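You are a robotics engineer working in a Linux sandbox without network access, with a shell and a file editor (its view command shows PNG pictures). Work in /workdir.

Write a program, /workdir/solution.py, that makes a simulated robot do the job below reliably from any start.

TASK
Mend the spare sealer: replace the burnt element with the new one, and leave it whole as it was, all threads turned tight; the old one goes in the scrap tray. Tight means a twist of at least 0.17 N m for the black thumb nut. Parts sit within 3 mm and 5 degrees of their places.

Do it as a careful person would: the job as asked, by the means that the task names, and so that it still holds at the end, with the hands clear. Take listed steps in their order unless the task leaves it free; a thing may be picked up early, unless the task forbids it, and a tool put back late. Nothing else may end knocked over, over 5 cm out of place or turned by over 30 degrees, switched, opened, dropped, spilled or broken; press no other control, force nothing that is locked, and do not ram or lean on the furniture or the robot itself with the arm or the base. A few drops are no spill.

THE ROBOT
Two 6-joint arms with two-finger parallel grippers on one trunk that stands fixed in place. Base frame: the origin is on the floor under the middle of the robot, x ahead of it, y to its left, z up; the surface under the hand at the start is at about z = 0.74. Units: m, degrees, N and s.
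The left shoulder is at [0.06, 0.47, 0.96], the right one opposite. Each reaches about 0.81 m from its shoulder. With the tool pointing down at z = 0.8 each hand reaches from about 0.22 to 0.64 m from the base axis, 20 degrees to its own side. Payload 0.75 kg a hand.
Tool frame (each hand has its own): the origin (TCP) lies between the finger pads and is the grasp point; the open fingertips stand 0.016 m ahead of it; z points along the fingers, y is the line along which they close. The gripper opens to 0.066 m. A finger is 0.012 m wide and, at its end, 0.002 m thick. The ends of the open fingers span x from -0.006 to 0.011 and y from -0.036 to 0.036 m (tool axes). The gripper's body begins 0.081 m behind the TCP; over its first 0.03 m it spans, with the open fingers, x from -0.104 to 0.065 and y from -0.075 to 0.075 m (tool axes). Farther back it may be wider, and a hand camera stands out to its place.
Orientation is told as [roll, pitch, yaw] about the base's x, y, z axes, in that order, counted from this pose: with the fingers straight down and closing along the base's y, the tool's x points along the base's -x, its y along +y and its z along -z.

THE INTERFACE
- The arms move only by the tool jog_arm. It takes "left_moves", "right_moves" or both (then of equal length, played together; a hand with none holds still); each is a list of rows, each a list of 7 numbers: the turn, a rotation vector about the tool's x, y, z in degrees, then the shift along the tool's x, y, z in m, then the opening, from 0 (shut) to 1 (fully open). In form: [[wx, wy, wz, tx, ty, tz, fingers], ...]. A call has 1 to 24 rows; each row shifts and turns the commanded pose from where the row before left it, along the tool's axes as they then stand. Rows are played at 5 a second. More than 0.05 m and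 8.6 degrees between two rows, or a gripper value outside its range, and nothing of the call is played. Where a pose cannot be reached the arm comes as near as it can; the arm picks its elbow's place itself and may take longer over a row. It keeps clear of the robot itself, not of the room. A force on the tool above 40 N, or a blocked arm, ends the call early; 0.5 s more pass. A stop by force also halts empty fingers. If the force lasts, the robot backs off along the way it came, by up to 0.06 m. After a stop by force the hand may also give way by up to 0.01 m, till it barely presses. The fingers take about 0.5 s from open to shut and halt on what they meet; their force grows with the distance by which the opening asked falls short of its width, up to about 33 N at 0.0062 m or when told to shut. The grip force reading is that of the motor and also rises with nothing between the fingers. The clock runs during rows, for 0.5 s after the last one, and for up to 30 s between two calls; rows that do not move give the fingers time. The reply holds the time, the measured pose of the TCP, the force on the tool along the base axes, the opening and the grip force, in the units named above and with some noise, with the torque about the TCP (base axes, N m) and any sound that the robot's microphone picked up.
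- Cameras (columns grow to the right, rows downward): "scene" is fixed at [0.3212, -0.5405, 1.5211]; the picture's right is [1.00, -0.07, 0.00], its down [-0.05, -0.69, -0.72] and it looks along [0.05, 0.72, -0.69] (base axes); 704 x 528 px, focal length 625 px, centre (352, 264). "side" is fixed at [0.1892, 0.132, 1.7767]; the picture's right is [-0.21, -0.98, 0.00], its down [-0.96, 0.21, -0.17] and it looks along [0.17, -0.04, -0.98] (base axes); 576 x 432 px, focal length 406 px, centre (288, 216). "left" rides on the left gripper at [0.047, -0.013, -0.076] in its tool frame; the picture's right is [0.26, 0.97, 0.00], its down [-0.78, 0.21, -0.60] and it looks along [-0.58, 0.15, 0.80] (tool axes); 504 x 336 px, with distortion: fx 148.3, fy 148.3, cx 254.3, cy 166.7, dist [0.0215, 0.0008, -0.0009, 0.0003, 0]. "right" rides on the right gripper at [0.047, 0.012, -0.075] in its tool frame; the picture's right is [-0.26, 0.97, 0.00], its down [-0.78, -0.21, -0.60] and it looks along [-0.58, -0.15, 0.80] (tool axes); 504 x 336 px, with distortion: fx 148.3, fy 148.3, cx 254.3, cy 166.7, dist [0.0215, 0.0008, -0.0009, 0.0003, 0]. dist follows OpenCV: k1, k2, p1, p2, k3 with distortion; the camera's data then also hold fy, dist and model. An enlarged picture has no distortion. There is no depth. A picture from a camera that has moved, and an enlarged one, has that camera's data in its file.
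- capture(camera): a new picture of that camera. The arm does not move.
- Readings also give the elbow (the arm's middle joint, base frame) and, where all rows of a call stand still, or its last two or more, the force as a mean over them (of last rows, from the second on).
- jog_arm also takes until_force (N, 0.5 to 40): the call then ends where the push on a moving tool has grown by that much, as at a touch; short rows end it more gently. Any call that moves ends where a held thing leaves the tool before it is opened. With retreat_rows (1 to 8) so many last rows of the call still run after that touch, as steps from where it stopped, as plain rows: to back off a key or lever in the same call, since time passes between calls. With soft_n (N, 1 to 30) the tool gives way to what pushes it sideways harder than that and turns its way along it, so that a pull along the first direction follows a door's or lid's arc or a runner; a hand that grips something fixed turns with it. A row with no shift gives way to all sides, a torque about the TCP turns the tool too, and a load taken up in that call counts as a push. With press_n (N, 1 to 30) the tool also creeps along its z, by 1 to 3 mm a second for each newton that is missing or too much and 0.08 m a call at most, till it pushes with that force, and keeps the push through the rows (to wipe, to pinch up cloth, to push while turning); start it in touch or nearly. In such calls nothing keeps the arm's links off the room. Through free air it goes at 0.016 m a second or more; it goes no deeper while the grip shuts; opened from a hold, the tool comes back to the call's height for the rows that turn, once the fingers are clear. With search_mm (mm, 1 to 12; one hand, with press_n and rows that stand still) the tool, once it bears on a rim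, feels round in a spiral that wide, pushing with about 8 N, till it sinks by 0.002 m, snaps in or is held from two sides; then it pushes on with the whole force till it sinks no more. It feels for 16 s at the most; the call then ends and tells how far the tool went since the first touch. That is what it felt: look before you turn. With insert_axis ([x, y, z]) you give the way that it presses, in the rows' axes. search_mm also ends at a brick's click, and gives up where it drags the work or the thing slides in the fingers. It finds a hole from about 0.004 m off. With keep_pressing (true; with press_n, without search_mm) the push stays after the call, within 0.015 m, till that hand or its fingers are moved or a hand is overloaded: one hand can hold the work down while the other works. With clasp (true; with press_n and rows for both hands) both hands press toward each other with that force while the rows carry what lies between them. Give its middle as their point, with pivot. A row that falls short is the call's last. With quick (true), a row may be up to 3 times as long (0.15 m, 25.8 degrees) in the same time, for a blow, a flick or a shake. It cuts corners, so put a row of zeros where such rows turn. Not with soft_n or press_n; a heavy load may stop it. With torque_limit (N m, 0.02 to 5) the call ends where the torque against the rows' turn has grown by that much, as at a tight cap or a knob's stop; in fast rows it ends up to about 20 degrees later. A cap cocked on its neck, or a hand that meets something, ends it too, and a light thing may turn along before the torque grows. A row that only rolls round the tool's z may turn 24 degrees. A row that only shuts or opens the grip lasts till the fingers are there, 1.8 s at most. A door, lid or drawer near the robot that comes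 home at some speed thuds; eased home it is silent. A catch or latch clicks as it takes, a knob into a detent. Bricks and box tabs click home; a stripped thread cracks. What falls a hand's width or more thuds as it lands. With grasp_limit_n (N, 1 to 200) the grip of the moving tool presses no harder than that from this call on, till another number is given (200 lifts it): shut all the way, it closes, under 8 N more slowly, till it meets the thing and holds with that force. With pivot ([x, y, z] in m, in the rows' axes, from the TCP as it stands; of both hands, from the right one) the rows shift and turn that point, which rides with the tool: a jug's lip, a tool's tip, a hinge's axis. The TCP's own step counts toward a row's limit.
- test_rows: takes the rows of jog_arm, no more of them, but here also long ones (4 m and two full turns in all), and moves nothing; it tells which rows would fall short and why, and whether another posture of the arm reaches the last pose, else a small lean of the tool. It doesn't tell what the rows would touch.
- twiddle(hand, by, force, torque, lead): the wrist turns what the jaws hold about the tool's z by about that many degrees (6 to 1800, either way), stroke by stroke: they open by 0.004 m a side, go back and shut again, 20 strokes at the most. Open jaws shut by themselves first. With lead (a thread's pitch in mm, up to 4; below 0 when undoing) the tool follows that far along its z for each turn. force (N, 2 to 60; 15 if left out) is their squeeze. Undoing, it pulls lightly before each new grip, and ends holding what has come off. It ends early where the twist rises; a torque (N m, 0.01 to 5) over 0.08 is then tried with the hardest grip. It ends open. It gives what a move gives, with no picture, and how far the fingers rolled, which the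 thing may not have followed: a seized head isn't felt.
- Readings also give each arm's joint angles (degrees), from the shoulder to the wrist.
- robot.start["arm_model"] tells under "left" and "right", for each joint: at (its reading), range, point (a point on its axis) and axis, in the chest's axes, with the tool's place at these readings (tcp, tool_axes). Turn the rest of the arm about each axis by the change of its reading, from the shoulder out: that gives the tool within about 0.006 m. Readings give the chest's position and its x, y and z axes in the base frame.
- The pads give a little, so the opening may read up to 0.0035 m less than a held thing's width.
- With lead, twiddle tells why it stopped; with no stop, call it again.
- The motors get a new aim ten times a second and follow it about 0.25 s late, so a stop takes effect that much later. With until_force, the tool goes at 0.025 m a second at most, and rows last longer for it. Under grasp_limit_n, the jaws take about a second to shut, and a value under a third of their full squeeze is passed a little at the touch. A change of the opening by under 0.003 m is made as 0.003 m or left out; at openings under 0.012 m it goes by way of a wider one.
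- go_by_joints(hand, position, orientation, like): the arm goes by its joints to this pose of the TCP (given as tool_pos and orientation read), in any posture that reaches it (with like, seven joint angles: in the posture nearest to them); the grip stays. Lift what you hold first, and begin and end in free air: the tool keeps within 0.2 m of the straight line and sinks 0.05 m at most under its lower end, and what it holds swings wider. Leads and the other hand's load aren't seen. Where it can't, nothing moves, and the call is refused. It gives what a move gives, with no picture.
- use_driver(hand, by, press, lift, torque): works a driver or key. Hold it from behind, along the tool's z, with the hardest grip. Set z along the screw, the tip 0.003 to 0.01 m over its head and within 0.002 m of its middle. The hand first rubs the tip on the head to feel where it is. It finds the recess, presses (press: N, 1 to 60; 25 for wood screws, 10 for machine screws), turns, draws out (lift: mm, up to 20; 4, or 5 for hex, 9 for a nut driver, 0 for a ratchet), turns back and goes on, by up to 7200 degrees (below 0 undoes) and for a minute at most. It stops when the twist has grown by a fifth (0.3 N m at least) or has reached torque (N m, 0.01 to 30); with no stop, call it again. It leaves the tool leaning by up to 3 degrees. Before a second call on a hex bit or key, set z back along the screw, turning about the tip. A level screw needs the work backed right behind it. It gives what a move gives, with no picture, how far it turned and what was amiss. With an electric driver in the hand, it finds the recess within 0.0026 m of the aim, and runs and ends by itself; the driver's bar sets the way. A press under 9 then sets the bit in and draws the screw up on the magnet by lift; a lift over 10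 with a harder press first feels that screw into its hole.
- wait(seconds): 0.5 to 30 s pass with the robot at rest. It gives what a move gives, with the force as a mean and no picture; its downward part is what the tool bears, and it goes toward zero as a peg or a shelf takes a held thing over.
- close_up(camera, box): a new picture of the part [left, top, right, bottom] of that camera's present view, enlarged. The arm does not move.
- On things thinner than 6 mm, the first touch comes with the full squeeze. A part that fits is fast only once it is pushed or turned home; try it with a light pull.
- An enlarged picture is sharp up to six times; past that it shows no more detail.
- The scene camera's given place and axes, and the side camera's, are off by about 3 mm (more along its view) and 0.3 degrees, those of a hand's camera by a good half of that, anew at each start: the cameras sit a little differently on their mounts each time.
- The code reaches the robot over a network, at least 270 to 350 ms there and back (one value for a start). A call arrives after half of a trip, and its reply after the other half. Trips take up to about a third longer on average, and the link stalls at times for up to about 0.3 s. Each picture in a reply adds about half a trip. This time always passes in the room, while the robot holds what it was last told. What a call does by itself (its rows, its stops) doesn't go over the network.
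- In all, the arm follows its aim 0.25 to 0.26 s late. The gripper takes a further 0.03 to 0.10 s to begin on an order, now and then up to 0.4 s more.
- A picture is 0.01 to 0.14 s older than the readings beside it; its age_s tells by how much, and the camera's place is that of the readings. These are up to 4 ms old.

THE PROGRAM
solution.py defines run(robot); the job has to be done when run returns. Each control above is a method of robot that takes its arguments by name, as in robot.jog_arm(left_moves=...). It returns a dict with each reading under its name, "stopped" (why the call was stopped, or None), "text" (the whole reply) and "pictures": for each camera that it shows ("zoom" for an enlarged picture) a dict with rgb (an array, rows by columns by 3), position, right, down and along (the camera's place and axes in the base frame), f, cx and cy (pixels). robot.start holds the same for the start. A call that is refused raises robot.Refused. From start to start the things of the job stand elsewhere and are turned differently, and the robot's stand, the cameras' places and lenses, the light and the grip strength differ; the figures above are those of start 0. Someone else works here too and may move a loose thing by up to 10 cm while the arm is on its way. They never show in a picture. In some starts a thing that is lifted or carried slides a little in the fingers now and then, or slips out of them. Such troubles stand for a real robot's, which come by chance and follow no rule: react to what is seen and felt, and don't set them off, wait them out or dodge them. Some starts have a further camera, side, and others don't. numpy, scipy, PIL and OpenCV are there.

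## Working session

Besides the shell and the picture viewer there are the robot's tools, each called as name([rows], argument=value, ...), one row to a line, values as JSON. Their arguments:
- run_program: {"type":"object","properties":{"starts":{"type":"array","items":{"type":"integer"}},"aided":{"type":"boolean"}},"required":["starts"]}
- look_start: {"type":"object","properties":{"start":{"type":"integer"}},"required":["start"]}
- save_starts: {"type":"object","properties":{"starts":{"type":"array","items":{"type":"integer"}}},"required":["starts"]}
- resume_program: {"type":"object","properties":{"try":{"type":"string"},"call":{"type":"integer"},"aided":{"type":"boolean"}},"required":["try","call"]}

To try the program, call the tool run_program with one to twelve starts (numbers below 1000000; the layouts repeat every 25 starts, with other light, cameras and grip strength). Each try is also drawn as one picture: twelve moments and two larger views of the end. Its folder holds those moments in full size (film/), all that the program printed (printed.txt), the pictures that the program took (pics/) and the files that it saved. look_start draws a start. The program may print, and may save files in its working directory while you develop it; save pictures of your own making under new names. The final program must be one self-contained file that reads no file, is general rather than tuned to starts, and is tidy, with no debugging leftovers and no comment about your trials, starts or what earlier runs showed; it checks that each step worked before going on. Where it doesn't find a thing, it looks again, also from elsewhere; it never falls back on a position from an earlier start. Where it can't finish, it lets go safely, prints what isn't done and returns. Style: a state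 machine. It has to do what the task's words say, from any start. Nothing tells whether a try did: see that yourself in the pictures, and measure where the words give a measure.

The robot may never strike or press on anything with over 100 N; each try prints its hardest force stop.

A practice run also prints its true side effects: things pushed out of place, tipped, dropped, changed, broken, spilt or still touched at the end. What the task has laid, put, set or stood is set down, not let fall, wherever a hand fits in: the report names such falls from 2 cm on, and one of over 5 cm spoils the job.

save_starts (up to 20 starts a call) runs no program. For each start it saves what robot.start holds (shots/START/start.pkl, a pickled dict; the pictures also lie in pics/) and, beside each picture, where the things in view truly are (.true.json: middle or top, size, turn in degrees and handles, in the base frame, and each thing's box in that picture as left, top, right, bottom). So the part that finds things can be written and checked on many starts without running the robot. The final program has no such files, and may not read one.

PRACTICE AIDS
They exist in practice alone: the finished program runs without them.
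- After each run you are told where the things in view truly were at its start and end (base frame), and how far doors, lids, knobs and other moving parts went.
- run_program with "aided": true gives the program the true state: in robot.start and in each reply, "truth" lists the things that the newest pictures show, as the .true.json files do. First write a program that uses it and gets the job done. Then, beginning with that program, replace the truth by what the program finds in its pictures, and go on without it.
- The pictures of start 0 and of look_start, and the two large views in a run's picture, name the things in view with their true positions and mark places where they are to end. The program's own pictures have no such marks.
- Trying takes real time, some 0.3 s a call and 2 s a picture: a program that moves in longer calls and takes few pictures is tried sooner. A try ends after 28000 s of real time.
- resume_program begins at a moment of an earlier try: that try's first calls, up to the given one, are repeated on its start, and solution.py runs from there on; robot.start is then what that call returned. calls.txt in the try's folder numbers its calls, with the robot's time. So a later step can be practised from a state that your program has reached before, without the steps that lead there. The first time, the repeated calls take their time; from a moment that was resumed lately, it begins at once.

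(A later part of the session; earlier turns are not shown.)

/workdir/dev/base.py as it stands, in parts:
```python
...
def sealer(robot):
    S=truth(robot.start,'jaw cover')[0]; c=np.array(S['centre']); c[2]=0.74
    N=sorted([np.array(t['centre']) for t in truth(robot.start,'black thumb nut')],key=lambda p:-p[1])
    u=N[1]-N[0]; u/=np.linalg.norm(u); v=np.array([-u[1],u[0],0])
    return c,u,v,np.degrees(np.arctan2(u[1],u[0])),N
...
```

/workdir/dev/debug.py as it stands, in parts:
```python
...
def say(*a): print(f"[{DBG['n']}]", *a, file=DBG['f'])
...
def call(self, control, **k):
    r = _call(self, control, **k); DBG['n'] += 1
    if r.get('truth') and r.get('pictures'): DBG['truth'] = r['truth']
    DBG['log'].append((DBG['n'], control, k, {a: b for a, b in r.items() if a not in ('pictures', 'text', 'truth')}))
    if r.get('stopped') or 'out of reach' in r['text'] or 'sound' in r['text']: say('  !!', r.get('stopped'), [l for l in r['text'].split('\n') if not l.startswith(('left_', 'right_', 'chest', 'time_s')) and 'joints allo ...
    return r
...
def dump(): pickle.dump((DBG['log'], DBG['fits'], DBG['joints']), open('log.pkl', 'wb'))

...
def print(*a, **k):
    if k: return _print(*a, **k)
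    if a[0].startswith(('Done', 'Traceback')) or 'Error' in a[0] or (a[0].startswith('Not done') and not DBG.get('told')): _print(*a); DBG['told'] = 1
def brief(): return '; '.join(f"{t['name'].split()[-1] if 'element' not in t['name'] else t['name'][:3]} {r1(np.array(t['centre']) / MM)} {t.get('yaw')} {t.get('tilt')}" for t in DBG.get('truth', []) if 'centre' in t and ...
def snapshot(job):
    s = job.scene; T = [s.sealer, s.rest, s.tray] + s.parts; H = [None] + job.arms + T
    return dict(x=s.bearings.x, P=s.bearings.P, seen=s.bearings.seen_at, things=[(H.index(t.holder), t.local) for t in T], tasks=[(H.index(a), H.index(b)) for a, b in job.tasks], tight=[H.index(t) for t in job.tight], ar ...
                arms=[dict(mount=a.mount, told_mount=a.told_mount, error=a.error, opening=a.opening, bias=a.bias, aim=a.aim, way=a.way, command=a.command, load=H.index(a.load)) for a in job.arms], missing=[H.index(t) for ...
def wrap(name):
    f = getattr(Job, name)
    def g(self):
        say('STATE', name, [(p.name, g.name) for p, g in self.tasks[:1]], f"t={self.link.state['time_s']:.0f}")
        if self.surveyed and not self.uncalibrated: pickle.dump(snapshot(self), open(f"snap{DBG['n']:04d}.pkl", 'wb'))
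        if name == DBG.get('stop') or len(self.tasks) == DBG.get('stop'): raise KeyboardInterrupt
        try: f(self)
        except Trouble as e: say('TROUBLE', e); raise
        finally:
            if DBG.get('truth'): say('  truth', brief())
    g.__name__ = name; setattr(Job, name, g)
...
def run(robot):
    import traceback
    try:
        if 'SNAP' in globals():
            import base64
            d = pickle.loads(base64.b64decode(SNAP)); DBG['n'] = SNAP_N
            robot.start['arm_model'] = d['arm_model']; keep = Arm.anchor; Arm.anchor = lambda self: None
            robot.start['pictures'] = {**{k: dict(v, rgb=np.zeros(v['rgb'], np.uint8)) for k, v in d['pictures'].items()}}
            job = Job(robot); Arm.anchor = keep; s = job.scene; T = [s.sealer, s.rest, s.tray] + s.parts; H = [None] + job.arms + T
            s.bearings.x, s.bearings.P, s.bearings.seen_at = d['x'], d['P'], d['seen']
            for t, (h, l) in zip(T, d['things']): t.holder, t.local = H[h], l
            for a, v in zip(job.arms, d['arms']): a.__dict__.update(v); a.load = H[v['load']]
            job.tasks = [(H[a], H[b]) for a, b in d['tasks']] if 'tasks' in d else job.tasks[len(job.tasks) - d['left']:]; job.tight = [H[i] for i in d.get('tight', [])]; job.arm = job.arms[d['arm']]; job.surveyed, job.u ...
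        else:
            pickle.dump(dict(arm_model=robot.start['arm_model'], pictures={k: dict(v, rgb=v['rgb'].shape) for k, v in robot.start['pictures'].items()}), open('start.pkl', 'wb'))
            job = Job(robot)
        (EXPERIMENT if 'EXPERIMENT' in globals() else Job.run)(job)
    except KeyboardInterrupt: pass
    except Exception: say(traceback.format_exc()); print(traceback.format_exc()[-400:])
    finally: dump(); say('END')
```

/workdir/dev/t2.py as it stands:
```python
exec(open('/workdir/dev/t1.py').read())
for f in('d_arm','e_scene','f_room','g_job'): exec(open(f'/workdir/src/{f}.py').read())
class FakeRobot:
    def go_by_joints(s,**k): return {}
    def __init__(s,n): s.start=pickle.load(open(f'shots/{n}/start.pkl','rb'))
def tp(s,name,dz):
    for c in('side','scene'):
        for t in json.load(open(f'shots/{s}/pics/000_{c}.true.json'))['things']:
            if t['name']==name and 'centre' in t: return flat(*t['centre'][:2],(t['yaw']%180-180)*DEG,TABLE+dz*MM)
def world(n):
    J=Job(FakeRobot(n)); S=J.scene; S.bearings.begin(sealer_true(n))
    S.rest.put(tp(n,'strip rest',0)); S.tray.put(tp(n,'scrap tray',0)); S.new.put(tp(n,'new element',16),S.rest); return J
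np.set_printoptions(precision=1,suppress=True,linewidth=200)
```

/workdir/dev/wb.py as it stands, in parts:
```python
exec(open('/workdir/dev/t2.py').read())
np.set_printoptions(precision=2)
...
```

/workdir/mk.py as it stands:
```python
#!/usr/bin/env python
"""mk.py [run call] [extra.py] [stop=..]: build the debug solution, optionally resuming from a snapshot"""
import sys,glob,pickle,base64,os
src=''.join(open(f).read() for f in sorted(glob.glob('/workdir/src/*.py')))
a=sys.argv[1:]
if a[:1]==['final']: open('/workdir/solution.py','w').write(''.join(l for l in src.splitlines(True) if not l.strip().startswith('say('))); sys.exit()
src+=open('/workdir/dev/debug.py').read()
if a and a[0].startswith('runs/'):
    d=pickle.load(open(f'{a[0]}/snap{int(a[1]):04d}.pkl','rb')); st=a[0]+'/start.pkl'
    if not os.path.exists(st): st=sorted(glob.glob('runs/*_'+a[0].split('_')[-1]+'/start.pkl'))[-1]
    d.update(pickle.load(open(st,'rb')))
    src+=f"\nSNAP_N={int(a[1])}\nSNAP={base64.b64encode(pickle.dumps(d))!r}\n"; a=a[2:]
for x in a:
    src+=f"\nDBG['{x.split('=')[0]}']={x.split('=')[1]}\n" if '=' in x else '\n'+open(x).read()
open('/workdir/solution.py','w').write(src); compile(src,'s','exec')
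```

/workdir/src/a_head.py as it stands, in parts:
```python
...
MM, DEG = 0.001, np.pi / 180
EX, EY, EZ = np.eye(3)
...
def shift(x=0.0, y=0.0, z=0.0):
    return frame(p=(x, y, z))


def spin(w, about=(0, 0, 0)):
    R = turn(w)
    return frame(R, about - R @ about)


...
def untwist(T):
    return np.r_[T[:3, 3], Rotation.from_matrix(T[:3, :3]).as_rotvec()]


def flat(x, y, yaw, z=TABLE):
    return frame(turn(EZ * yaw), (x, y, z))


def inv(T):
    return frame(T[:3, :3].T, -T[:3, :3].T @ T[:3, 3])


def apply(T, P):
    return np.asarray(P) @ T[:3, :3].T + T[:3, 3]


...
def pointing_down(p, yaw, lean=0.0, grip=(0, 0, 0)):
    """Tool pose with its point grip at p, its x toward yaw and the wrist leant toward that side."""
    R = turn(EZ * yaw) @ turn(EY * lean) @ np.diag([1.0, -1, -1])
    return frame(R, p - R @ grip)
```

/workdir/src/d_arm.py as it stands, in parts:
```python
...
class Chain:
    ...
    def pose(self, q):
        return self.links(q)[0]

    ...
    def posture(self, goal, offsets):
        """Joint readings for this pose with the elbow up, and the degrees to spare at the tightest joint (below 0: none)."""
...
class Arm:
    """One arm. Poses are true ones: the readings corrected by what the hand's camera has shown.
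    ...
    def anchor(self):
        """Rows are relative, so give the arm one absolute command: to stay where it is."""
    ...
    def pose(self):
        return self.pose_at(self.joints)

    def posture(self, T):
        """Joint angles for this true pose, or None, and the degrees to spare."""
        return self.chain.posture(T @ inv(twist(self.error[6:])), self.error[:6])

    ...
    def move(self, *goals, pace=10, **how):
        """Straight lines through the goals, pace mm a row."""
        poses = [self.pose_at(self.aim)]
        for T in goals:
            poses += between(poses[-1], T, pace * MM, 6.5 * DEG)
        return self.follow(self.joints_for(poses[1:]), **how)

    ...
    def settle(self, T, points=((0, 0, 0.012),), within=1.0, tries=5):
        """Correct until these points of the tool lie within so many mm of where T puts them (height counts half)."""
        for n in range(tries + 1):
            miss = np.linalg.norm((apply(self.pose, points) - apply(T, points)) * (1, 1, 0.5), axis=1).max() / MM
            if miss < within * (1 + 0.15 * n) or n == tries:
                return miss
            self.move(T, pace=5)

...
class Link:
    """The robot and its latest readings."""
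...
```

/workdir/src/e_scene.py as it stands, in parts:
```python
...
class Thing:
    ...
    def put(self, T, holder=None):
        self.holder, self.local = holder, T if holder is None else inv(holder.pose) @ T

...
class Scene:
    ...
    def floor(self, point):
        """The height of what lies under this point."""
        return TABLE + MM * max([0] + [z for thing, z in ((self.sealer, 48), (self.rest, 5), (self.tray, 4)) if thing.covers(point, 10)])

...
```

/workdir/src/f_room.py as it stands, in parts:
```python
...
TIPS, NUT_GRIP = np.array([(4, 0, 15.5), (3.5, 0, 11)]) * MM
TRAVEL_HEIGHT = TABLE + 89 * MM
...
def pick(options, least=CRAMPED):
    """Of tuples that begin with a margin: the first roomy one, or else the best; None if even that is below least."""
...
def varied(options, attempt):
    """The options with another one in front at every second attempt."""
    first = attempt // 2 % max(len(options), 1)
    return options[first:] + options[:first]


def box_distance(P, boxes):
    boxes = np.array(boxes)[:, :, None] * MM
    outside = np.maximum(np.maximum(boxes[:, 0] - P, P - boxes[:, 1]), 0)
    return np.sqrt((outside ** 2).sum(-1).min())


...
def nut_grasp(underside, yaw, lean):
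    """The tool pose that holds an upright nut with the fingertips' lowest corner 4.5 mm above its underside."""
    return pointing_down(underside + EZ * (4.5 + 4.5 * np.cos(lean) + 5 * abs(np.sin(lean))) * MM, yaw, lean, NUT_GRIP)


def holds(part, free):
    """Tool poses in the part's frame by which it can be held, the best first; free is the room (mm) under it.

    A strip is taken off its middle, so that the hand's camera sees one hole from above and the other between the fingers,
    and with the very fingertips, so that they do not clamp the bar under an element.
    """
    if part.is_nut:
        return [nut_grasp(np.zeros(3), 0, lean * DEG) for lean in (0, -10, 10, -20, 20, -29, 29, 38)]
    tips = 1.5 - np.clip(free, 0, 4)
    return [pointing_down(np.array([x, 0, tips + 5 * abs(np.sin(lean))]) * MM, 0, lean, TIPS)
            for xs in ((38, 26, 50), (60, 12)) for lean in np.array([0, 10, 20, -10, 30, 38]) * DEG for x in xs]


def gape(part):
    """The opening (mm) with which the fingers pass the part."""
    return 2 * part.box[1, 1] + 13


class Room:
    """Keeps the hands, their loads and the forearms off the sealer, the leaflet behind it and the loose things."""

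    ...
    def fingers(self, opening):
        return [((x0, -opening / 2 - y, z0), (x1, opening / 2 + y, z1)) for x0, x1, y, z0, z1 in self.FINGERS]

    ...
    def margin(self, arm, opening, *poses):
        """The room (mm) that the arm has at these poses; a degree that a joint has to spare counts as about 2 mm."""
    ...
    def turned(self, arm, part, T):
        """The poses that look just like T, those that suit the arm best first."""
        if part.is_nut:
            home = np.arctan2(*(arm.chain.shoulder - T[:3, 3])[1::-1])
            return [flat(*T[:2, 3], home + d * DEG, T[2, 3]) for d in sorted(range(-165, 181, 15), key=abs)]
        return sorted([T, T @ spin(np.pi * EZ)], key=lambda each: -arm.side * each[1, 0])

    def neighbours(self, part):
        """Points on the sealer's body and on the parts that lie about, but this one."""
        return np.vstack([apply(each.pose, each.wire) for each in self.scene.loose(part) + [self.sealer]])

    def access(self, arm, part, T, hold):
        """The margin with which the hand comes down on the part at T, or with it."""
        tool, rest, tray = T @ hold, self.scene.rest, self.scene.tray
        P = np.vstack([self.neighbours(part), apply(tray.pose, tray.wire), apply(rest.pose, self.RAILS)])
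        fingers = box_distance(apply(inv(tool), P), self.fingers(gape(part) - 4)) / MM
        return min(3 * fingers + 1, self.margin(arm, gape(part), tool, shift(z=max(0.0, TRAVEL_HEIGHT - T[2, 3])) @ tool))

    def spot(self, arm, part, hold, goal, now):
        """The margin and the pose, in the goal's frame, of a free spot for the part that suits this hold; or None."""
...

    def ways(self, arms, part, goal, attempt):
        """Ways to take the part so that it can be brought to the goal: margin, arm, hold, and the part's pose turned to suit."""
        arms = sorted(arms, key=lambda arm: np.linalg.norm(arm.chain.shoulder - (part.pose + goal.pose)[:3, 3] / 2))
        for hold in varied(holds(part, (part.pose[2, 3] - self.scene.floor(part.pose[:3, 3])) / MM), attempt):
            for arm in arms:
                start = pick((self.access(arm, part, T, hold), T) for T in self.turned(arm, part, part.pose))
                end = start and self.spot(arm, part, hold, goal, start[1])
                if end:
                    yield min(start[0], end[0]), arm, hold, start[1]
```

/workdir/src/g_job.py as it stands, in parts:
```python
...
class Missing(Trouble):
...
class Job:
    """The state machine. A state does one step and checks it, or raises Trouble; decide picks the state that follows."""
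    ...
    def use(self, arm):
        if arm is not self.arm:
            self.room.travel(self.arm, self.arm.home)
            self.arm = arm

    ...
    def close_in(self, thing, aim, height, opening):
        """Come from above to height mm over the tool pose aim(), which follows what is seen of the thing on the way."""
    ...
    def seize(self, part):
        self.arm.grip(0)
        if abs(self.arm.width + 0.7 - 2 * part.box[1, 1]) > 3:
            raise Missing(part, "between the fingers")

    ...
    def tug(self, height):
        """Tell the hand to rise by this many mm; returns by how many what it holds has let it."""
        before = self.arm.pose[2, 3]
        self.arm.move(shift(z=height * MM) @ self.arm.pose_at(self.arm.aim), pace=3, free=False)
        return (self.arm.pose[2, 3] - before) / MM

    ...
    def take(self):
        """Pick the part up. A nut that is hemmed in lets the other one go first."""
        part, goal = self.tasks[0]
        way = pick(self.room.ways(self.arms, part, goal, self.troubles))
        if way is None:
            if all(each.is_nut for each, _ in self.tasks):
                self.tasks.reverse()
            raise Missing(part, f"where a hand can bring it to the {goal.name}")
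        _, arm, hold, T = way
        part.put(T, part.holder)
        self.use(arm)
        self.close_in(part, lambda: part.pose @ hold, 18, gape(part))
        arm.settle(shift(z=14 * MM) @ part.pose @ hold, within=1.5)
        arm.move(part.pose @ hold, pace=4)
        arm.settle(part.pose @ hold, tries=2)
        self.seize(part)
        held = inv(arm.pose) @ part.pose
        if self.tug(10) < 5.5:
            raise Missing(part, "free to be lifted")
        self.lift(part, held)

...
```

View /tmp/a.png

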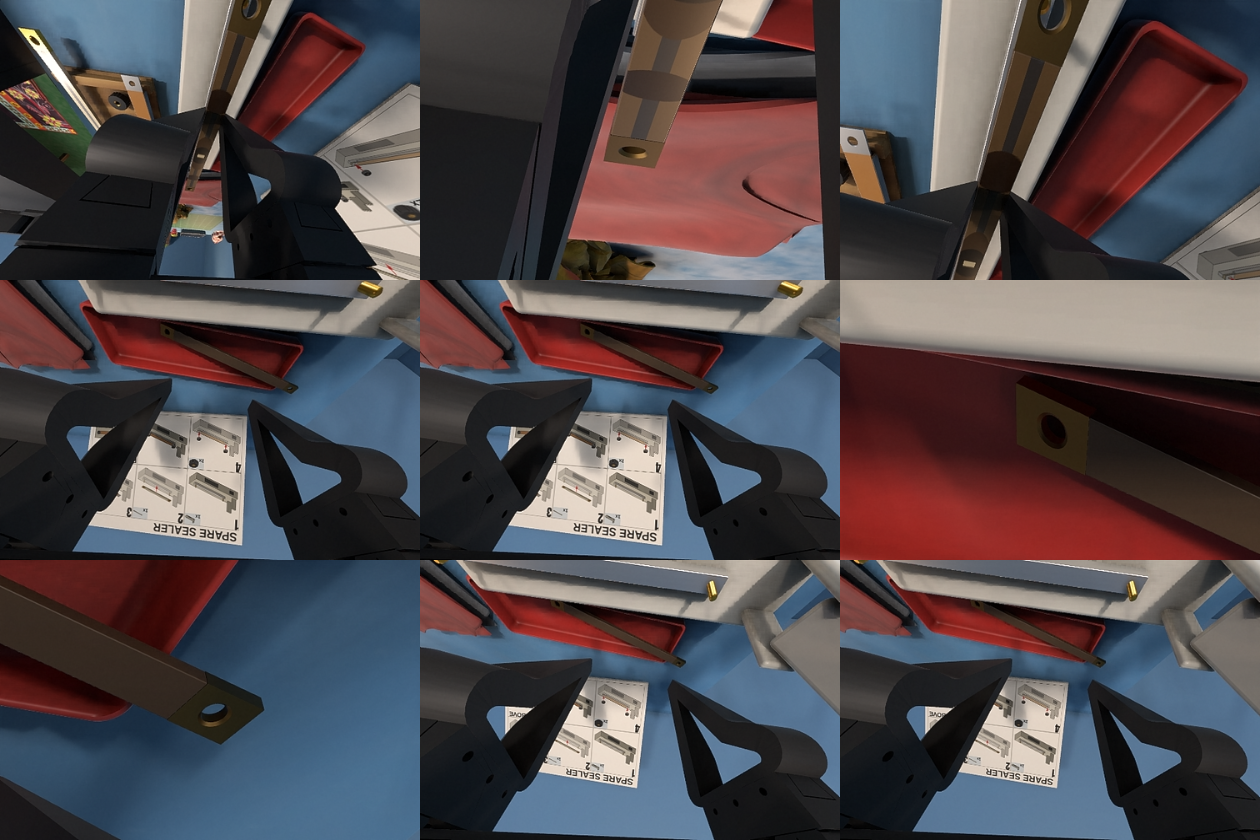

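```bash
cd /workdir && cat > dev/rim.py <<'E'
exec(open('/workdir/dev/t2.py').read())
J=world(5); S=J.scene; R=J.room
for n,x in zip(S.nuts,(.02,-.02)): n.put(S.rest.pose@shift(x,-.004,.005),S.rest)
S.cover.put(S.rest.pose@shift(0,.038,.016),S.rest)
S.tray.put(flat(.551,.029,-96*DEG)); b=S.burnt; b.put(flat(.559,.083,-107*DEG,.7565)@spin(6.5*DEG*EY))
print((inv(S.sealer.pose)@b.pose)[:3,3]/MM, (inv(S.tray.pose)@b.pose)[:3,3]/MM)
for hold in holds(b,12):
    a=J.arms[0]; row=[]
    for T in R.turned(a,b,b.pose)[:1]:
        tool=T@hold; P=np.vstack([R.neighbours(b),apply(S.tray.pose,S.tray.wire)])
        f=box_distance(apply(inv(tool),P),R.fingers(gape(b)-4))/MM
        sp=R.spot(a,b,hold,S.tray,T)
        row+=[f,R.margin(a,gape(b),tool),R.margin(a,gape(b),shift(z=TRAVEL_HEIGHT-T[2,3])@tool),a.posture(tool)[1],a.posture(shift(z=TRAVEL_HEIGHT-T[2,3])@tool)[1],sp[0] if sp else -99]
    print(apply(hold,TIPS)/MM,round(np.arcsin(-hold[0,2])/DEG),np.array(row))
E
python dev/rim.py
```

```text
[-26.9  88.7  16.5] [-54.5   2.3  16.5]
[38.   0.  -2.5] 0 [  5.5 -27.3 -29.6 -13.7 -14.8  12.3]
[26.   0.  -2.5] 0 [  6.8 -29.  -31.1 -14.5 -15.6  11.3]
[50.   0.  -2.5] 0 [  4.1 -25.8 -28.1 -12.9 -14.   12.7]
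[38.   0.  -1.6] 10 [  5.3 -22.7 -25.  -11.3 -12.5  14.4]
[26.   0.  -1.6] 10 [  7.1 -24.1 -26.4 -12.  -13.2  12.4]
[50.   0.  -1.6] 10 [  4.1 -21.3 -23.8 -10.7 -11.9  15. ]
[38.   0.  -0.8] 20 [  5.3 -20.  -21.  -10.  -10.5  14.3]
[26.   0.  -0.8] 20 [  5.7 -20.  -22.1 -10.  -11.   14.5]
[50.   0.  -0.8] 20 [  3.8  -7.3 -20.   -3.6 -10.   14.9]
[38.   0.  -1.6] -10 [  5.6 -32.7 -34.5 -16.4 -17.3   6.2]
[26.   0.  -1.6] -10 [  6.3 -34.6 -36.4 -17.3 -18.2 -99. ]
[50.   0.  -1.6] -10 [  5.2 -30.9 -32.8 -15.4 -16.4   7.8]
[38.  0.  0.] 30 [  5.3  -1.3 -23.7  -0.7   1.1  13.7]
[26.  0.  0.] 30 [  4.3  -4.7 -20.   -2.4 -10.   13.7]
[50.  0.  0.] 30 [  3.  -26.6 -24.7   0.7   2.9 -99. ]
[38.   0.   0.6] 38 [  4.  -22.7 -22.1   0.4   5.6 -99. ]
[26.   0.   0.6] 38 [  3.5  -1.3 -24.   -0.6   4.6 -99. ]
[50.   0.   0.6] 38 [  2.5 -15.4 -26.    1.3   6.3 -99. ]
[60.   0.  -2.5] 0 [  3.4 -24.5 -26.9 -12.3 -13.4  11.9]
[12.   0.  -2.5] 0 [  6.9 -31.  -33.1 -15.5 -16.5   7.7]
[60.   0.  -1.6] 10 [  3.3 -20.3 -22.8 -10.2 -11.4  15. ]
[12.   0.  -1.6] 10 [  6.  -25.8 -28.  -12.9 -14.   12.5]
[60.   0.  -0.8] 20 [  2.2  -2.9 -20.   -1.4 -10.   14. ]
[12.   0.  -0.8] 20 [  5.  -21.3 -23.4 -10.7 -11.7  14.2]
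[60.   0.  -1.6] -10 [  4.2 -29.4 -31.4 -14.7 -15.7   8.5]
[12.   0.  -1.6] -10 [  7.6 -36.9 -38.6 -18.5 -19.3 -99. ]
[60.  0.  0.] 30 [  1.2 -25.6 -24.8   1.6   4.  -99. ]
[12.  0.  0.] 30 [  4.5 -11.1 -20.   -5.5 -10.   12.3]
[60.   0.   0.6] 38 [  0.7 -13.2 -27.7   1.8   6.8 -99. ]
[12.   0.   0.6] 38 [  3.7  -4.4 -25.   -2.2   2.9  12.4]
```

```bash
cd /workdir && cat > /tmp/e.py <<'E'
from dev.ed import *
with Ed(F) as e:
    e.rep('''    def ways(self, arms, part, goal, attempt):
        """Ways to take the part so that it can be brought to the goal: margin, arm, hold, and the part's pose turned to suit."""
''','''    def ways(self, arms, part, goal, cant, attempt):
        """Ways to take the part so that it can be brought to the goal: margin, arm, hold, and the part's pose turned to suit.

        The hand comes canted about the part's length, and the part follows as the fingers shut.
        """
''')
    e.rep("start = pick((self.access(arm, part, T, hold), T)","start = pick((self.access(arm, part, T, cant @ hold), T)")
with Ed(G) as e:
    e.cut('''        """Pick the part up. A nut''','''        if self.tug(10)''','''        """Pick the part up, with a canted hand if it is hard to reach. A nut that is hemmed in lets the other one go first."""
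        part, goal = self.tasks[0]
        for angle in (0, 10, -10, 18, -18):
            cant = spin(angle * DEG * EX)
            way = pick(self.room.ways(self.arms, part, goal, cant, self.troubles))
            if way:
                break
        else:
            if all(each.is_nut for each, _ in self.tasks):
                self.tasks.reverse()
            raise Missing(part, f"where a hand can bring it to the {goal.name}")
        _, arm, hold, T = way
        say('way', angle, way[0], arm.hand, apply(hold, TIPS) / MM)
        grasp = cant @ hold
        part.put(T, part.holder)
        self.use(arm)
        self.close_in(part, lambda: part.pose @ grasp, 18, gape(part))
        arm.settle(shift(z=14 * MM) @ part.pose @ grasp, within=1.5)
        arm.move(part.pose @ grasp, pace=4)
        arm.settle(part.pose @ grasp, tries=2)
        self.seize(part)
        held = inv(arm.pose) @ part.pose @ cant
''')
E
PYTHONPATH=. python /tmp/e.py
cat > dev/rim.py <<'E'
exec(open('/workdir/dev/t2.py').read())
import re
from multiprocessing import Pool
from collections import Counter
def setup(n):
    J=world(n); S=J.scene
    for u,x in zip(S.nuts,(.02,-.02)): u.put(S.rest.pose@shift(x,-.004,.005),S.rest)
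    S.cover.put(S.rest.pose@shift(0,.038,.016),S.rest); L=inv(S.sealer.pose)@S.tray.pose
    S.tray.put(S.sealer.pose@flat(L[0,3],max(.078,L[1,3]-.04),0,0)); return J
def first(J):
    for a in (0,10,-10,18,-18,26,-26):
        w=pick(J.room.ways(J.arms,J.scene.burnt,J.scene.tray,spin(a*DEG*EX),0))
        if w: return abs(a)
    return 99
def one(n):
    rng=np.random.default_rng(n); J=setup(n%12); S=J.scene; out=[]
    while len(out)<8:
        x,y,yaw=rng.normal(size=3)*(35,18,10); T=flat(x*MM,y*MM,yaw*DEG,0); ends=apply(T,[(-.109,0,0),(.109,0,0)])/MM
        z=[4 if abs(e[0])<132 and abs(e[1])<28 else 48 if e[1]<-42 else 26 for e in ends]
        if z==[4,4] or y>37: continue
        S.burnt.put(S.tray.pose@shift(z=np.mean(z)*MM)@T@spin(-np.arctan2(z[1]-z[0],210)*EY)); out.append((n%12,x,y,yaw,*z,first(J)))
    return out
J=setup(5); J.scene.tray.put(flat(.551,.029,-96*DEG)); J.scene.burnt.put(flat(.559,.083,-107*DEG,.7565)@spin(6.5*DEG*EY)); print('case',first(J))
with Pool(2) as P: R=np.array(sum(P.map(one,range(12)),[]))
print(Counter(R[:,-1].tolist())); print(R[R[:,-1]>20])
E
time timeout 570 python dev/rim.py
```

```text
case 10
Counter({99.0: 37, 0.0: 34, 10.0: 15, 18.0: 8, 26.0: 2})
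[[  1.   -9.6  23.3  10.1   4.   26.   99. ]
 [  1.  -94.9 -34.   -1.7  26.   26.   99. ]
 [  1.   74.1 -20.   -3.8   4.   26.   26. ]
 [  1.  -18.  -29.7   1.7  26.    4.   99. ]
 [  2.  -85.5  32.4  11.4  26.   26.   99. ]
 [  2.    4.4 -16.1   8.4  26.    4.   99. ]
 [  2.  -57.3 -31.1 -15.   26.   48.   99. ]
 [  2.   29.5   2.3  10.8   4.   26.   99. ]
 [  3.   71.4 -46.    4.2  48.   26.   26. ]
 [  3.  -70.7  -4.2  -8.7  26.    4.   99. ]
 [  3.  116.3   4.1  -3.5   4.   26.   99. ]
 [  3.   -9.8 -12.  -10.6   4.   26.   99. ]
 [  3.   33.5  -3.6   0.2   4.   26.   99. ]
 [  3.   54.1   9.8  -5.1   4.   26.   99. ]
 [  3.  -31.   -5.3   8.8  26.    4.   99. ]
 [  4.   23.1 -29.5  -0.1  26.   26.   99. ]
 [  4.  -21.8   2.7 -16.1  26.    4.   99. ]
 [  4.  -11.5 -15.9  -6.6   4.   26.   99. ]
 [  5.  -28.1 -23.8  -2.5  26.   26.   99. ]
 [  5.  -19.3 -14.1   7.5  26.    4.   99. ]
 [  5.  -38.2 -24.4   2.2  26.    4.   99. ]
 [  6.   22.9  26.9   2.9   4.   26.   99. ]
 [  6.  -56.  -31.2   3.6  26.    4.   99. ]
 [  7.    2.1  24.1  -4.9  26.    4.   99. ]
 [  7.   24.3 -24.2  -4.6   4.   26.   99. ]
 [  8.  -12.3 -41.6  -1.9  26.   48.   99. ]
 [  8.    9.  -29.5   3.6  26.    4.   99. ]
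 [  8.    7.7 -32.7  15.5  48.    4.   99. ]
 [  9.  -30.2 -36.6  14.1  48.    4.   99. ]
 [  9.    9.7 -11.8  13.9  26.    4.   99. ]
 [  9.  -17.7  28.3  -4.   26.    4.   99. ]
 [  9.    6.5 -27.4  23.4  48.    4.   99. ]
 [ 10.  -15.8 -13.6  -8.1   4.   26.   99. ]
 [ 10.  -39.  -13.7   6.5  26.    4.   99. ]
 [ 10.   -4.5 -33.7  -4.2   4.   26.   99. ]
 [ 10.   -8.3 -33.2   1.7  26.   26.   99. ]
 [ 11.  -64.7  28.2  -1.   26.    4.   99. ]
 [ 11.  -67.2 -14.7  -4.7  26.    4.   99. ]
 [ 11.  -41.8 -26.9   0.4  26.    4.   99. ]]
real	1m0.106s
user	1m53.314s
sys	0m0.128s
```

```bash
cd /workdir && cat > dev/rim2.py <<'E'
exec(open('/workdir/dev/rim.py').read().split('J=setup(5)')[0])
def first(J):
    S,R=J.scene,J.room; b=S.burnt; ok=[]; reach=0; fing=0; spot={}
    P=np.vstack([R.neighbours(b),apply(S.tray.pose,S.tray.wire)])
    for a in J.arms:
      T=R.turned(a,b,b.pose)[0]
      for c,x,lean,tips in product((0,10,-10,18,-18,26,-26),(-75,-50,-26,-12,0,12,26,38,50,60,75,90),(0,10,20,30,38,-10),(-2.5,1.5)):
        hold=pointing_down(np.array([x,0,tips+5*abs(np.sin(lean*DEG))])*MM,0,lean*DEG,TIPS); tool=T@spin(c*DEG*EX)@hold
        f=3*box_distance(apply(inv(tool),P),R.fingers(gape(b)-4))/MM+1; fing+=f>4
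        if f>4 and R.access(a,b,T,spin(c*DEG*EX)@hold)>4:
            reach+=1; k=a.hand,x,lean,tips
            if k not in spot: spot[k]=R.spot(a,b,hold,S.tray,T)
            if spot[k]: ok.append((c,x,lean,tips))
    return ok,fing,reach
with Pool(2) as P: R=sum(P.map(one,range(12)),[])
pickle.dump(R,open('/tmp/rim.pkl','wb'))
for name,f in dict(old=lambda c,x,l,t:c==0 and 12<=x<=60 and t<0,cant=lambda c,x,l,t:abs(c)<20 and 12<=x<=60 and t<0,tips=lambda c,x,l,t:abs(c)<20 and 12<=x<=60,onlytips=lambda c,x,l,t:abs(c)<20 and 12<=x<=60 and t>0,x75=lambda c,x,l,t:abs(c)<20 and 12<=x<=75,x90=lambda c,x,l,t:abs(c)<20 and 12<=x,xneg=lambda c,x,l,t:abs(c)<20 and -50<=x<=60,both=lambda c,x,l,t:abs(c)<20 and -50<=x<=75,bothdeep=lambda c,x,l,t:abs(c)<20 and t<0,allx=lambda c,x,l,t:abs(c)<20,all=lambda *a:1).items(): print(name,sum(any(f(*o) for o in r[-1][0]) for r in R),end='; ')
print(len(R))
for r in R:
    if not r[-1][0]: print(np.array(r[:-1]),r[-1][1:])
E
time timeout 570 python dev/rim2.py
```

```text
real	9m30.008s
user	0m0.454s
sys	0m0.033s
```

```bash
cd /workdir && pkill -f rim2.py; export OMP_NUM_THREADS=1 OPENBLAS_NUM_THREADS=1; time python dev/rim2.py
```

```text
Still running in the background as job /tmp/bash_jobs.1000/1bd498149763 (pid 11176).
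```

```bash
cat /tmp/bash_jobs.1000/1bd498149763/stdout
```

```text
old 32; cant 51; tips 60; onlytips 60; x75 65; x90 74; xneg 68; both 71; bothdeep 64; allx 78; all 78; 96
[  1.  -94.9 -34.   -1.7  26.   26. ] (np.int64(0), 0)
[  1.  -18.  -29.7   1.7  26.    4. ] (np.int64(0), 0)
[  2.    4.4 -16.1   8.4  26.    4. ] (np.int64(320), 0)
[  3.   -9.8 -12.  -10.6   4.   26. ] (np.int64(390), 0)
[  3.  -31.   -5.3   8.8  26.    4. ] (np.int64(582), 0)
[  4.   23.1 -29.5  -0.1  26.   26. ] (np.int64(0), 0)
[  4.  -11.5 -15.9  -6.6   4.   26. ] (np.int64(364), 0)
[  5.  -28.1 -23.8  -2.5  26.   26. ] (np.int64(251), 0)
[  5.  -38.2 -24.4   2.2  26.    4. ] (np.int64(21), 0)
[  6.  -56.  -31.2   3.6  26.    4. ] (np.int64(0), 0)
[  7.   24.3 -24.2  -4.6   4.   26. ] (np.int64(58), 0)
[  8.    9.  -29.5   3.6  26.    4. ] (np.int64(0), 0)
[  9.  -17.7  28.3  -4.   26.    4. ] (np.int64(2), 0)
[ 10.  -39.  -13.7   6.5  26.    4. ] (np.int64(443), 0)
[ 10.   -4.5 -33.7  -4.2   4.   26. ] (np.int64(0), 0)
[ 10.   -8.3 -33.2   1.7  26.   26. ] (np.int64(0), 0)
[ 11.  -64.7  28.2  -1.   26.    4. ] (np.int64(86), 0)
[ 11.  -41.8 -26.9   0.4  26.    4. ] (np.int64(8), 0)
```

```bash
cd /workdir && cat > /tmp/e.py <<'E'
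from dev.ed import *
with Ed(F) as e:
    e.cut('def holds(part, free):','def gape(part):','''def holds(part, free):
    """Ranks of holds, the best first: a cant and tool poses, in the part's frame; free is the room (mm) under the part.

    A strip is taken off its middle, so that the hand's camera sees one hole from above and the other between the fingers,
    and with the very fingertips, so that they do not clamp the bar under an element.
    The later ranks are for a part that lies awkwardly; it follows the hand's cant as the fingers shut.
    """
    def along(tips, *groups):
        return [pointing_down(np.array([x, 0, tips + 5 * abs(np.sin(lean))]) * MM, 0, lean, TIPS)
                for xs in groups for lean in np.array([0, 10, 20, -10, 30, 38]) * DEG for x in xs]

    if part.is_nut:
        usual = awkward = [nut_grasp(np.zeros(3), 0, lean * DEG) for lean in (0, -10, 10, -20, 20, -29, 29, 38)]
    else:
        usual = along(1.5 - np.clip(free, 0, 4), (38, 26, 50), (60, 12))
        awkward = along(0.5, (38, 60, 12), (75, -12, -38), (90, -70))
    return [(np.eye(4), usual)] + [(spin(cant * DEG * EX), awkward) for cant in (0, 10, -10, 18, -18)]


''')
    i=e.s.index('    def ways(self')
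    e.s=e.s[:i]+'''    def way(self, arms, part, goal, attempt):
        """A way to take the part so that it can be brought to the goal: margin, arm, cant, hold, and the part's pose turned to suit; or None."""
        def rate(cant, hold, arm):
            start = pick((self.access(arm, part, T, cant @ hold), T) for T in self.turned(arm, part, part.pose))
            end = start and self.spot(arm, part, hold, goal, start[1])
            return end and (min(start[0], end[0]), arm, cant, hold, start[1])

        arms = sorted(arms, key=lambda arm: np.linalg.norm(arm.chain.shoulder - (part.pose + goal.pose)[:3, 3] / 2))
        for cant, rank in holds(part, (part.pose[2, 3] - self.scene.floor(part.pose[:3, 3])) / MM):
            way = pick(rate(cant, hold, arm) for hold in varied(rank, attempt) for arm in arms)
            if way:
                return way
        return None
'''
with Ed(G) as e:
    e.cut('''        """Pick the part up, with''','''            if all(each.is_nut''','''        """Pick the part up. A nut that is hemmed in lets the other one go first."""
        part, goal = self.tasks[0]
        way = self.room.way(self.arms, part, goal, self.troubles)
        if way is None:
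''')
    e.rep("_, arm, hold, T = way","_, arm, cant, hold, T = way")
    e.rep("say('way', angle,","say('way', untwist(cant)[3] / DEG,")
with Ed('dev/rim.py') as e:
    e.cut("    for a in (0,10","def one","    w=J.room.way(J.arms,J.scene.burnt,J.scene.tray,0); return round(abs(untwist(w[2])[3]/DEG)) if w else 99\n")
    e.rep("; print(R[R[:,-1]>20])","")
with Ed('dev/debug.py') as e:
    e.rep("job = Job(robot); Arm.anchor = keep;","job = Job(robot); job.link.gains = d.get('gains') or dict.fromkeys(job.link.gains, 1.0); Arm.anchor = keep;")
    e.rep("pickle.dump(dict(arm_model=robot.start['arm_model'],","pickle.dump(dict(arm_model=robot.start['arm_model'], gains=Link(robot).gains,")
E
PYTHONPATH=. python /tmp/e.py; time timeout 570 python dev/rim.py; sed -n 398,404p runs/034_start83730/calls.txt
```

```text
case 10
Counter({0.0: 51, 99.0: 23, 10.0: 17, 18.0: 5})
398 753.6 s close_up
399 754.0 s close_up
400 758.5 s jog_arm
401 759.5 s go_by_joints
402 760.7 s jog_arm
403 764.6 s jog_arm
404 765.0 s close_up
real	1m11.826s
user	2m18.997s
sys	0m0.194s
```

save_starts(starts=[83730])

```text
shots/83730: start.pkl, pics/000_scene.true.json, pics/000_right.true.json, pics/000_left.true.json, pics/000_side.true.json
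```

```bash
cd /workdir && cat > dev/fake_snap.py <<'E'
exec(open('/workdir/dev/rim.py').read().split('J=setup(5)')[0])
src=open('/workdir/dev/debug.py').read(); exec(src[src.index('def snapshot'):src.index('def wrap')])
J=setup(83730); S=J.scene; S.tray.put(flat(.551,.029,-96*DEG)); S.burnt.put(flat(.52,.06,-95*DEG,.75)); J.tasks=J.tasks[3:]; J.arm=J.arms[0]
J.missing=[S.rest,S.new,S.cover,*S.nuts,S.tray,S.burnt]; st=J.link.robot.start; d='runs/034_start83730'
pickle.dump(snapshot(J),open(d+'/snap0403.pkl','wb'))
pickle.dump(dict(arm_model=st['arm_model'],gains=J.link.gains,pictures={k:dict(v,rgb=v['rgb'].shape) for k,v in st['pictures'].items()}),open(d+'/start.pkl','wb')); print(J.link.gains)
E
python dev/fake_snap.py; cat > dev/recal.py <<'E'
def EXPERIMENT(job):
    for a in job.arms: a.anchor(); a.opening = a.width
    job.uncalibrated = [job.arms[0]]
    job.run()
E
./mk.py runs/034_start83730 403 dev/recal.py stop=4; (Q=1 timeout 500 python dev/mock.py 0:6 & Q=1 EV=slip timeout 500 python dev/mock.py 6:14; wait)
```

```text
{'scene': array([1., 1., 1.]), 'right': array([1.1, 1. , 1. ]), 'left': array([1., 1., 1.]), 'side': array([1., 1., 1.])}
```

resume_program(try="034_start83730", call=403)

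```text
start 83730: the program ran to its end; ended at 846 s after 66 calls; force stops 0; side effects: none; picture: runs/036_start83730/film.png
truly, at the start (base frame, m): spare sealer middle [0.47, 0.082, 0.796], turned -91.0 degrees; new element middle [0.293, -0.013, 0.758], turned -84.0 degrees; jaw cover middle [0.47, 0.057, 0.802], turned -91.0 degrees; black thumb nut middle [0.471, 0.157, 0.814], turned -91.0 degrees; black thumb nut middle [0.469, -0.043, 0.814], turned -91.0 degrees; scrap tray top [0.589, 0.031, 0.744], turned -88.0 degrees; spare sealer arm middle [0.472, 0.283, 0.985], turned to 115.0 degrees (shut 0.0, open 115.0); strip rest middle [0.337, -0.008, 0.748], turned -84.0 degrees; folded red t-shirt middle [0.476, -0.249, 0.771], turned -87.0 degrees; folded grey t-shirt middle [0.473, -0.245, 0.75], turned -89.0 degrees; scrap tray middle [0.589, 0.031, 0.753], turned -88.0 degrees
truly, at the end (base frame, m): spare sealer middle [0.469, 0.083, 0.796], turned -91.0 degrees; new element middle [0.293, -0.013, 0.758], turned -84.0 degrees; jaw cover middle [0.385, -0.033, 0.761], turned -83.0 degrees; black thumb nut middle [0.342, 0.027, 0.752], turned -118.0 degrees; black thumb nut middle [0.336, -0.028, 0.752], turned -157.0 degrees; burnt element middle [0.556, 0.047, 0.746], turned -92.0 degrees; scrap tray top [0.549, 0.029, 0.744], turned -95.0 degrees; scrap tray middle [0.549, 0.029, 0.753], turned -95.0 degrees; spare sealer arm middle [0.472, 0.284, 0.985], turned to 115.0 degrees (shut 0.0, open 115.0); strip rest middle [0.337, -0.008, 0.748], turned -84.0 degrees; sealer leaflet middle [0.818, -0.06, 0.873], turned -86.0 degrees; yellow t-shirt middle [0.405, -0.491, 0.77], its own corners (two of the hem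, then the upper outer ends) [[0.327, -0.472, 0.742], [0.395, -0.519, 0.744], [0.396, -0.577, 0.741], [0.347, -0.403, 0.741]], the middle of its top edge [0.504, -0.512, 0.749], 17% lying open; folded red t-shirt middle [0.476, -0.249, 0.771], turned -87.0 degrees; folded grey t-shirt middle [0.473, -0.245, 0.75], turned -89.0 degrees
truly, parts that move: spare sealer arm turns from 0 (shut) to 115 (open) degrees: 115 at the start, 115 to 115 on the way, 115 at the end
```

```bash
cd /workdir && grep -v "sight\|track" runs/036_start83730/dbg.txt | tail -22 | cut -c1-170; ls runs/036_start83730/fit*burnt* | tr '\n' ' '; python - <<'E'
import cv2,glob,numpy as np
fs=sorted(glob.glob('/workdir/runs/036_start83730/fit*burnt*'))[-6:]
ims=[cv2.resize(cv2.imread(f)[:,:504],(420,277)) for f in fs]
cv2.imwrite('/tmp/a.png',np.vstack([np.hstack(ims[i:i+3]) for i in (0,3)]))
E
```

```text
[425] STATE search [('burnt element', 'scrap tray')] t=785
[427]   see front nut  True 0.88 21 n0/1 moved (-0.3 -2.0 2.7 -0.0 -0.1 0.0) sd (1.1 2.3 5.7) onS (88.2 -131.1 4.7)
[429]   see front nut  True 0.92 44 n0/1 moved (-0.0 -0.8 1.1 0.0 -0.0 0.0) sd (0.3 0.7 1.7) onS (88.2 -132.0 5.8)
[429] STATE search [('burnt element', 'scrap tray')] t=789
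[431]   see rear nut  True 0.94 22 n1/2 moved (0.8 -2.7 7.4 -0.0 -0.1 0.0) sd (0.7 2.8 6.1) onS (32.1 -127.8 9.4)
[433]   see rear nut  True 0.84 40 n0/9 moved (0.5 0.3 -1.9 -0.0 0.0 0.0) sd (0.2 0.8 1.8) onS (32.5 -127.5 7.5)
[433] STATE search [('burnt element', 'scrap tray')] t=792
[435]   see scrap tray  True 0.91 61 n0/1 moved (1.2 0.8 -0.1 0.4 0.0 1.5) sd (0.6 0.4 0.3) onS (28.0 84.4 -0.1)
[435] STATE search [('burnt element', 'scrap tray')] t=797
[437]   see burnt element  True 0.95 128 n4/5 moved (-1.4 8.5 -14.6 -1.8 6.9 4.4) sd (0.9 0.3 0.4) onS (-27.4 90.7 17.4)
[440]   see burnt element  True 0.88 222 n2/3 moved (0.2 -1.3 -0.0 0.1 0.3 -0.2) sd (0.3 0.1 0.1) onS (-27.2 89.6 17.4)
[440] STATE take [('burnt element', 'scrap tray')] t=799
[440] way 9.999999999999998 12.340832138854296 left [-38.    0.    0.5]
[443]   see burnt element  True 0.96 113 n0/1 moved (0.4 0.1 -0.3 -0.1 -0.3 -0.4) sd (0.8 0.3 1.9) onS (-27.4 89.2 17.0)
[447]   see burnt element  True 0.95 129 n0/1 moved (1.1 0.0 0.5 -0.5 -0.2 -0.2) sd (0.6 0.1 1.0) onS (-26.3 88.9 17.4)
[456]   see burnt element held True 0.83 94 n4/18 moved (0.1 0.3 -0.6 -2.1 0.3 0.1) sd (0.8 0.1 1.1) onS (-25.5 88.4 102.0)
[456] STATE set_down [('burnt element', 'scrap tray')] t=827
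[459]   see burnt element held True 0.80 92 n0/18 moved (0.1 -0.0 -0.5 -2.7 0.3 -0.0) sd (0.7 0.1 0.9) onS (13.5 87.0 134.8)
[463]   see burnt element held True 0.95 109 n0/1 moved (0.1 -0.5 0.6 -3.4 -0.3 -0.1) sd (0.6 0.1 0.9) onS (13.5 86.2 42.7)
[469]   see burnt element  True 0.94 111 n0/1 moved (-3.6 2.1 -0.1 0.1 0.7 -0.2) sd (0.8 0.2 1.9) onS (10.0 87.6 3.9)
[469] STATE take [('new element', 'sealer')] t=845
[469] END
runs/036_start83730/fit0437_burnt.jpg runs/036_start83730/fit0438_burnt.jpg runs/036_start83730/fit0442_burnt.jpg runs/036_start83730/fit0446_burnt.jpg runs/036_start83730/fit0455_burnt.jpg runs/036_start83730/fit0458_burnt.jpg runs/036_start83730/fit0462_burnt.jpg runs/036_start83730/fit0468_burnt.jpg 
```

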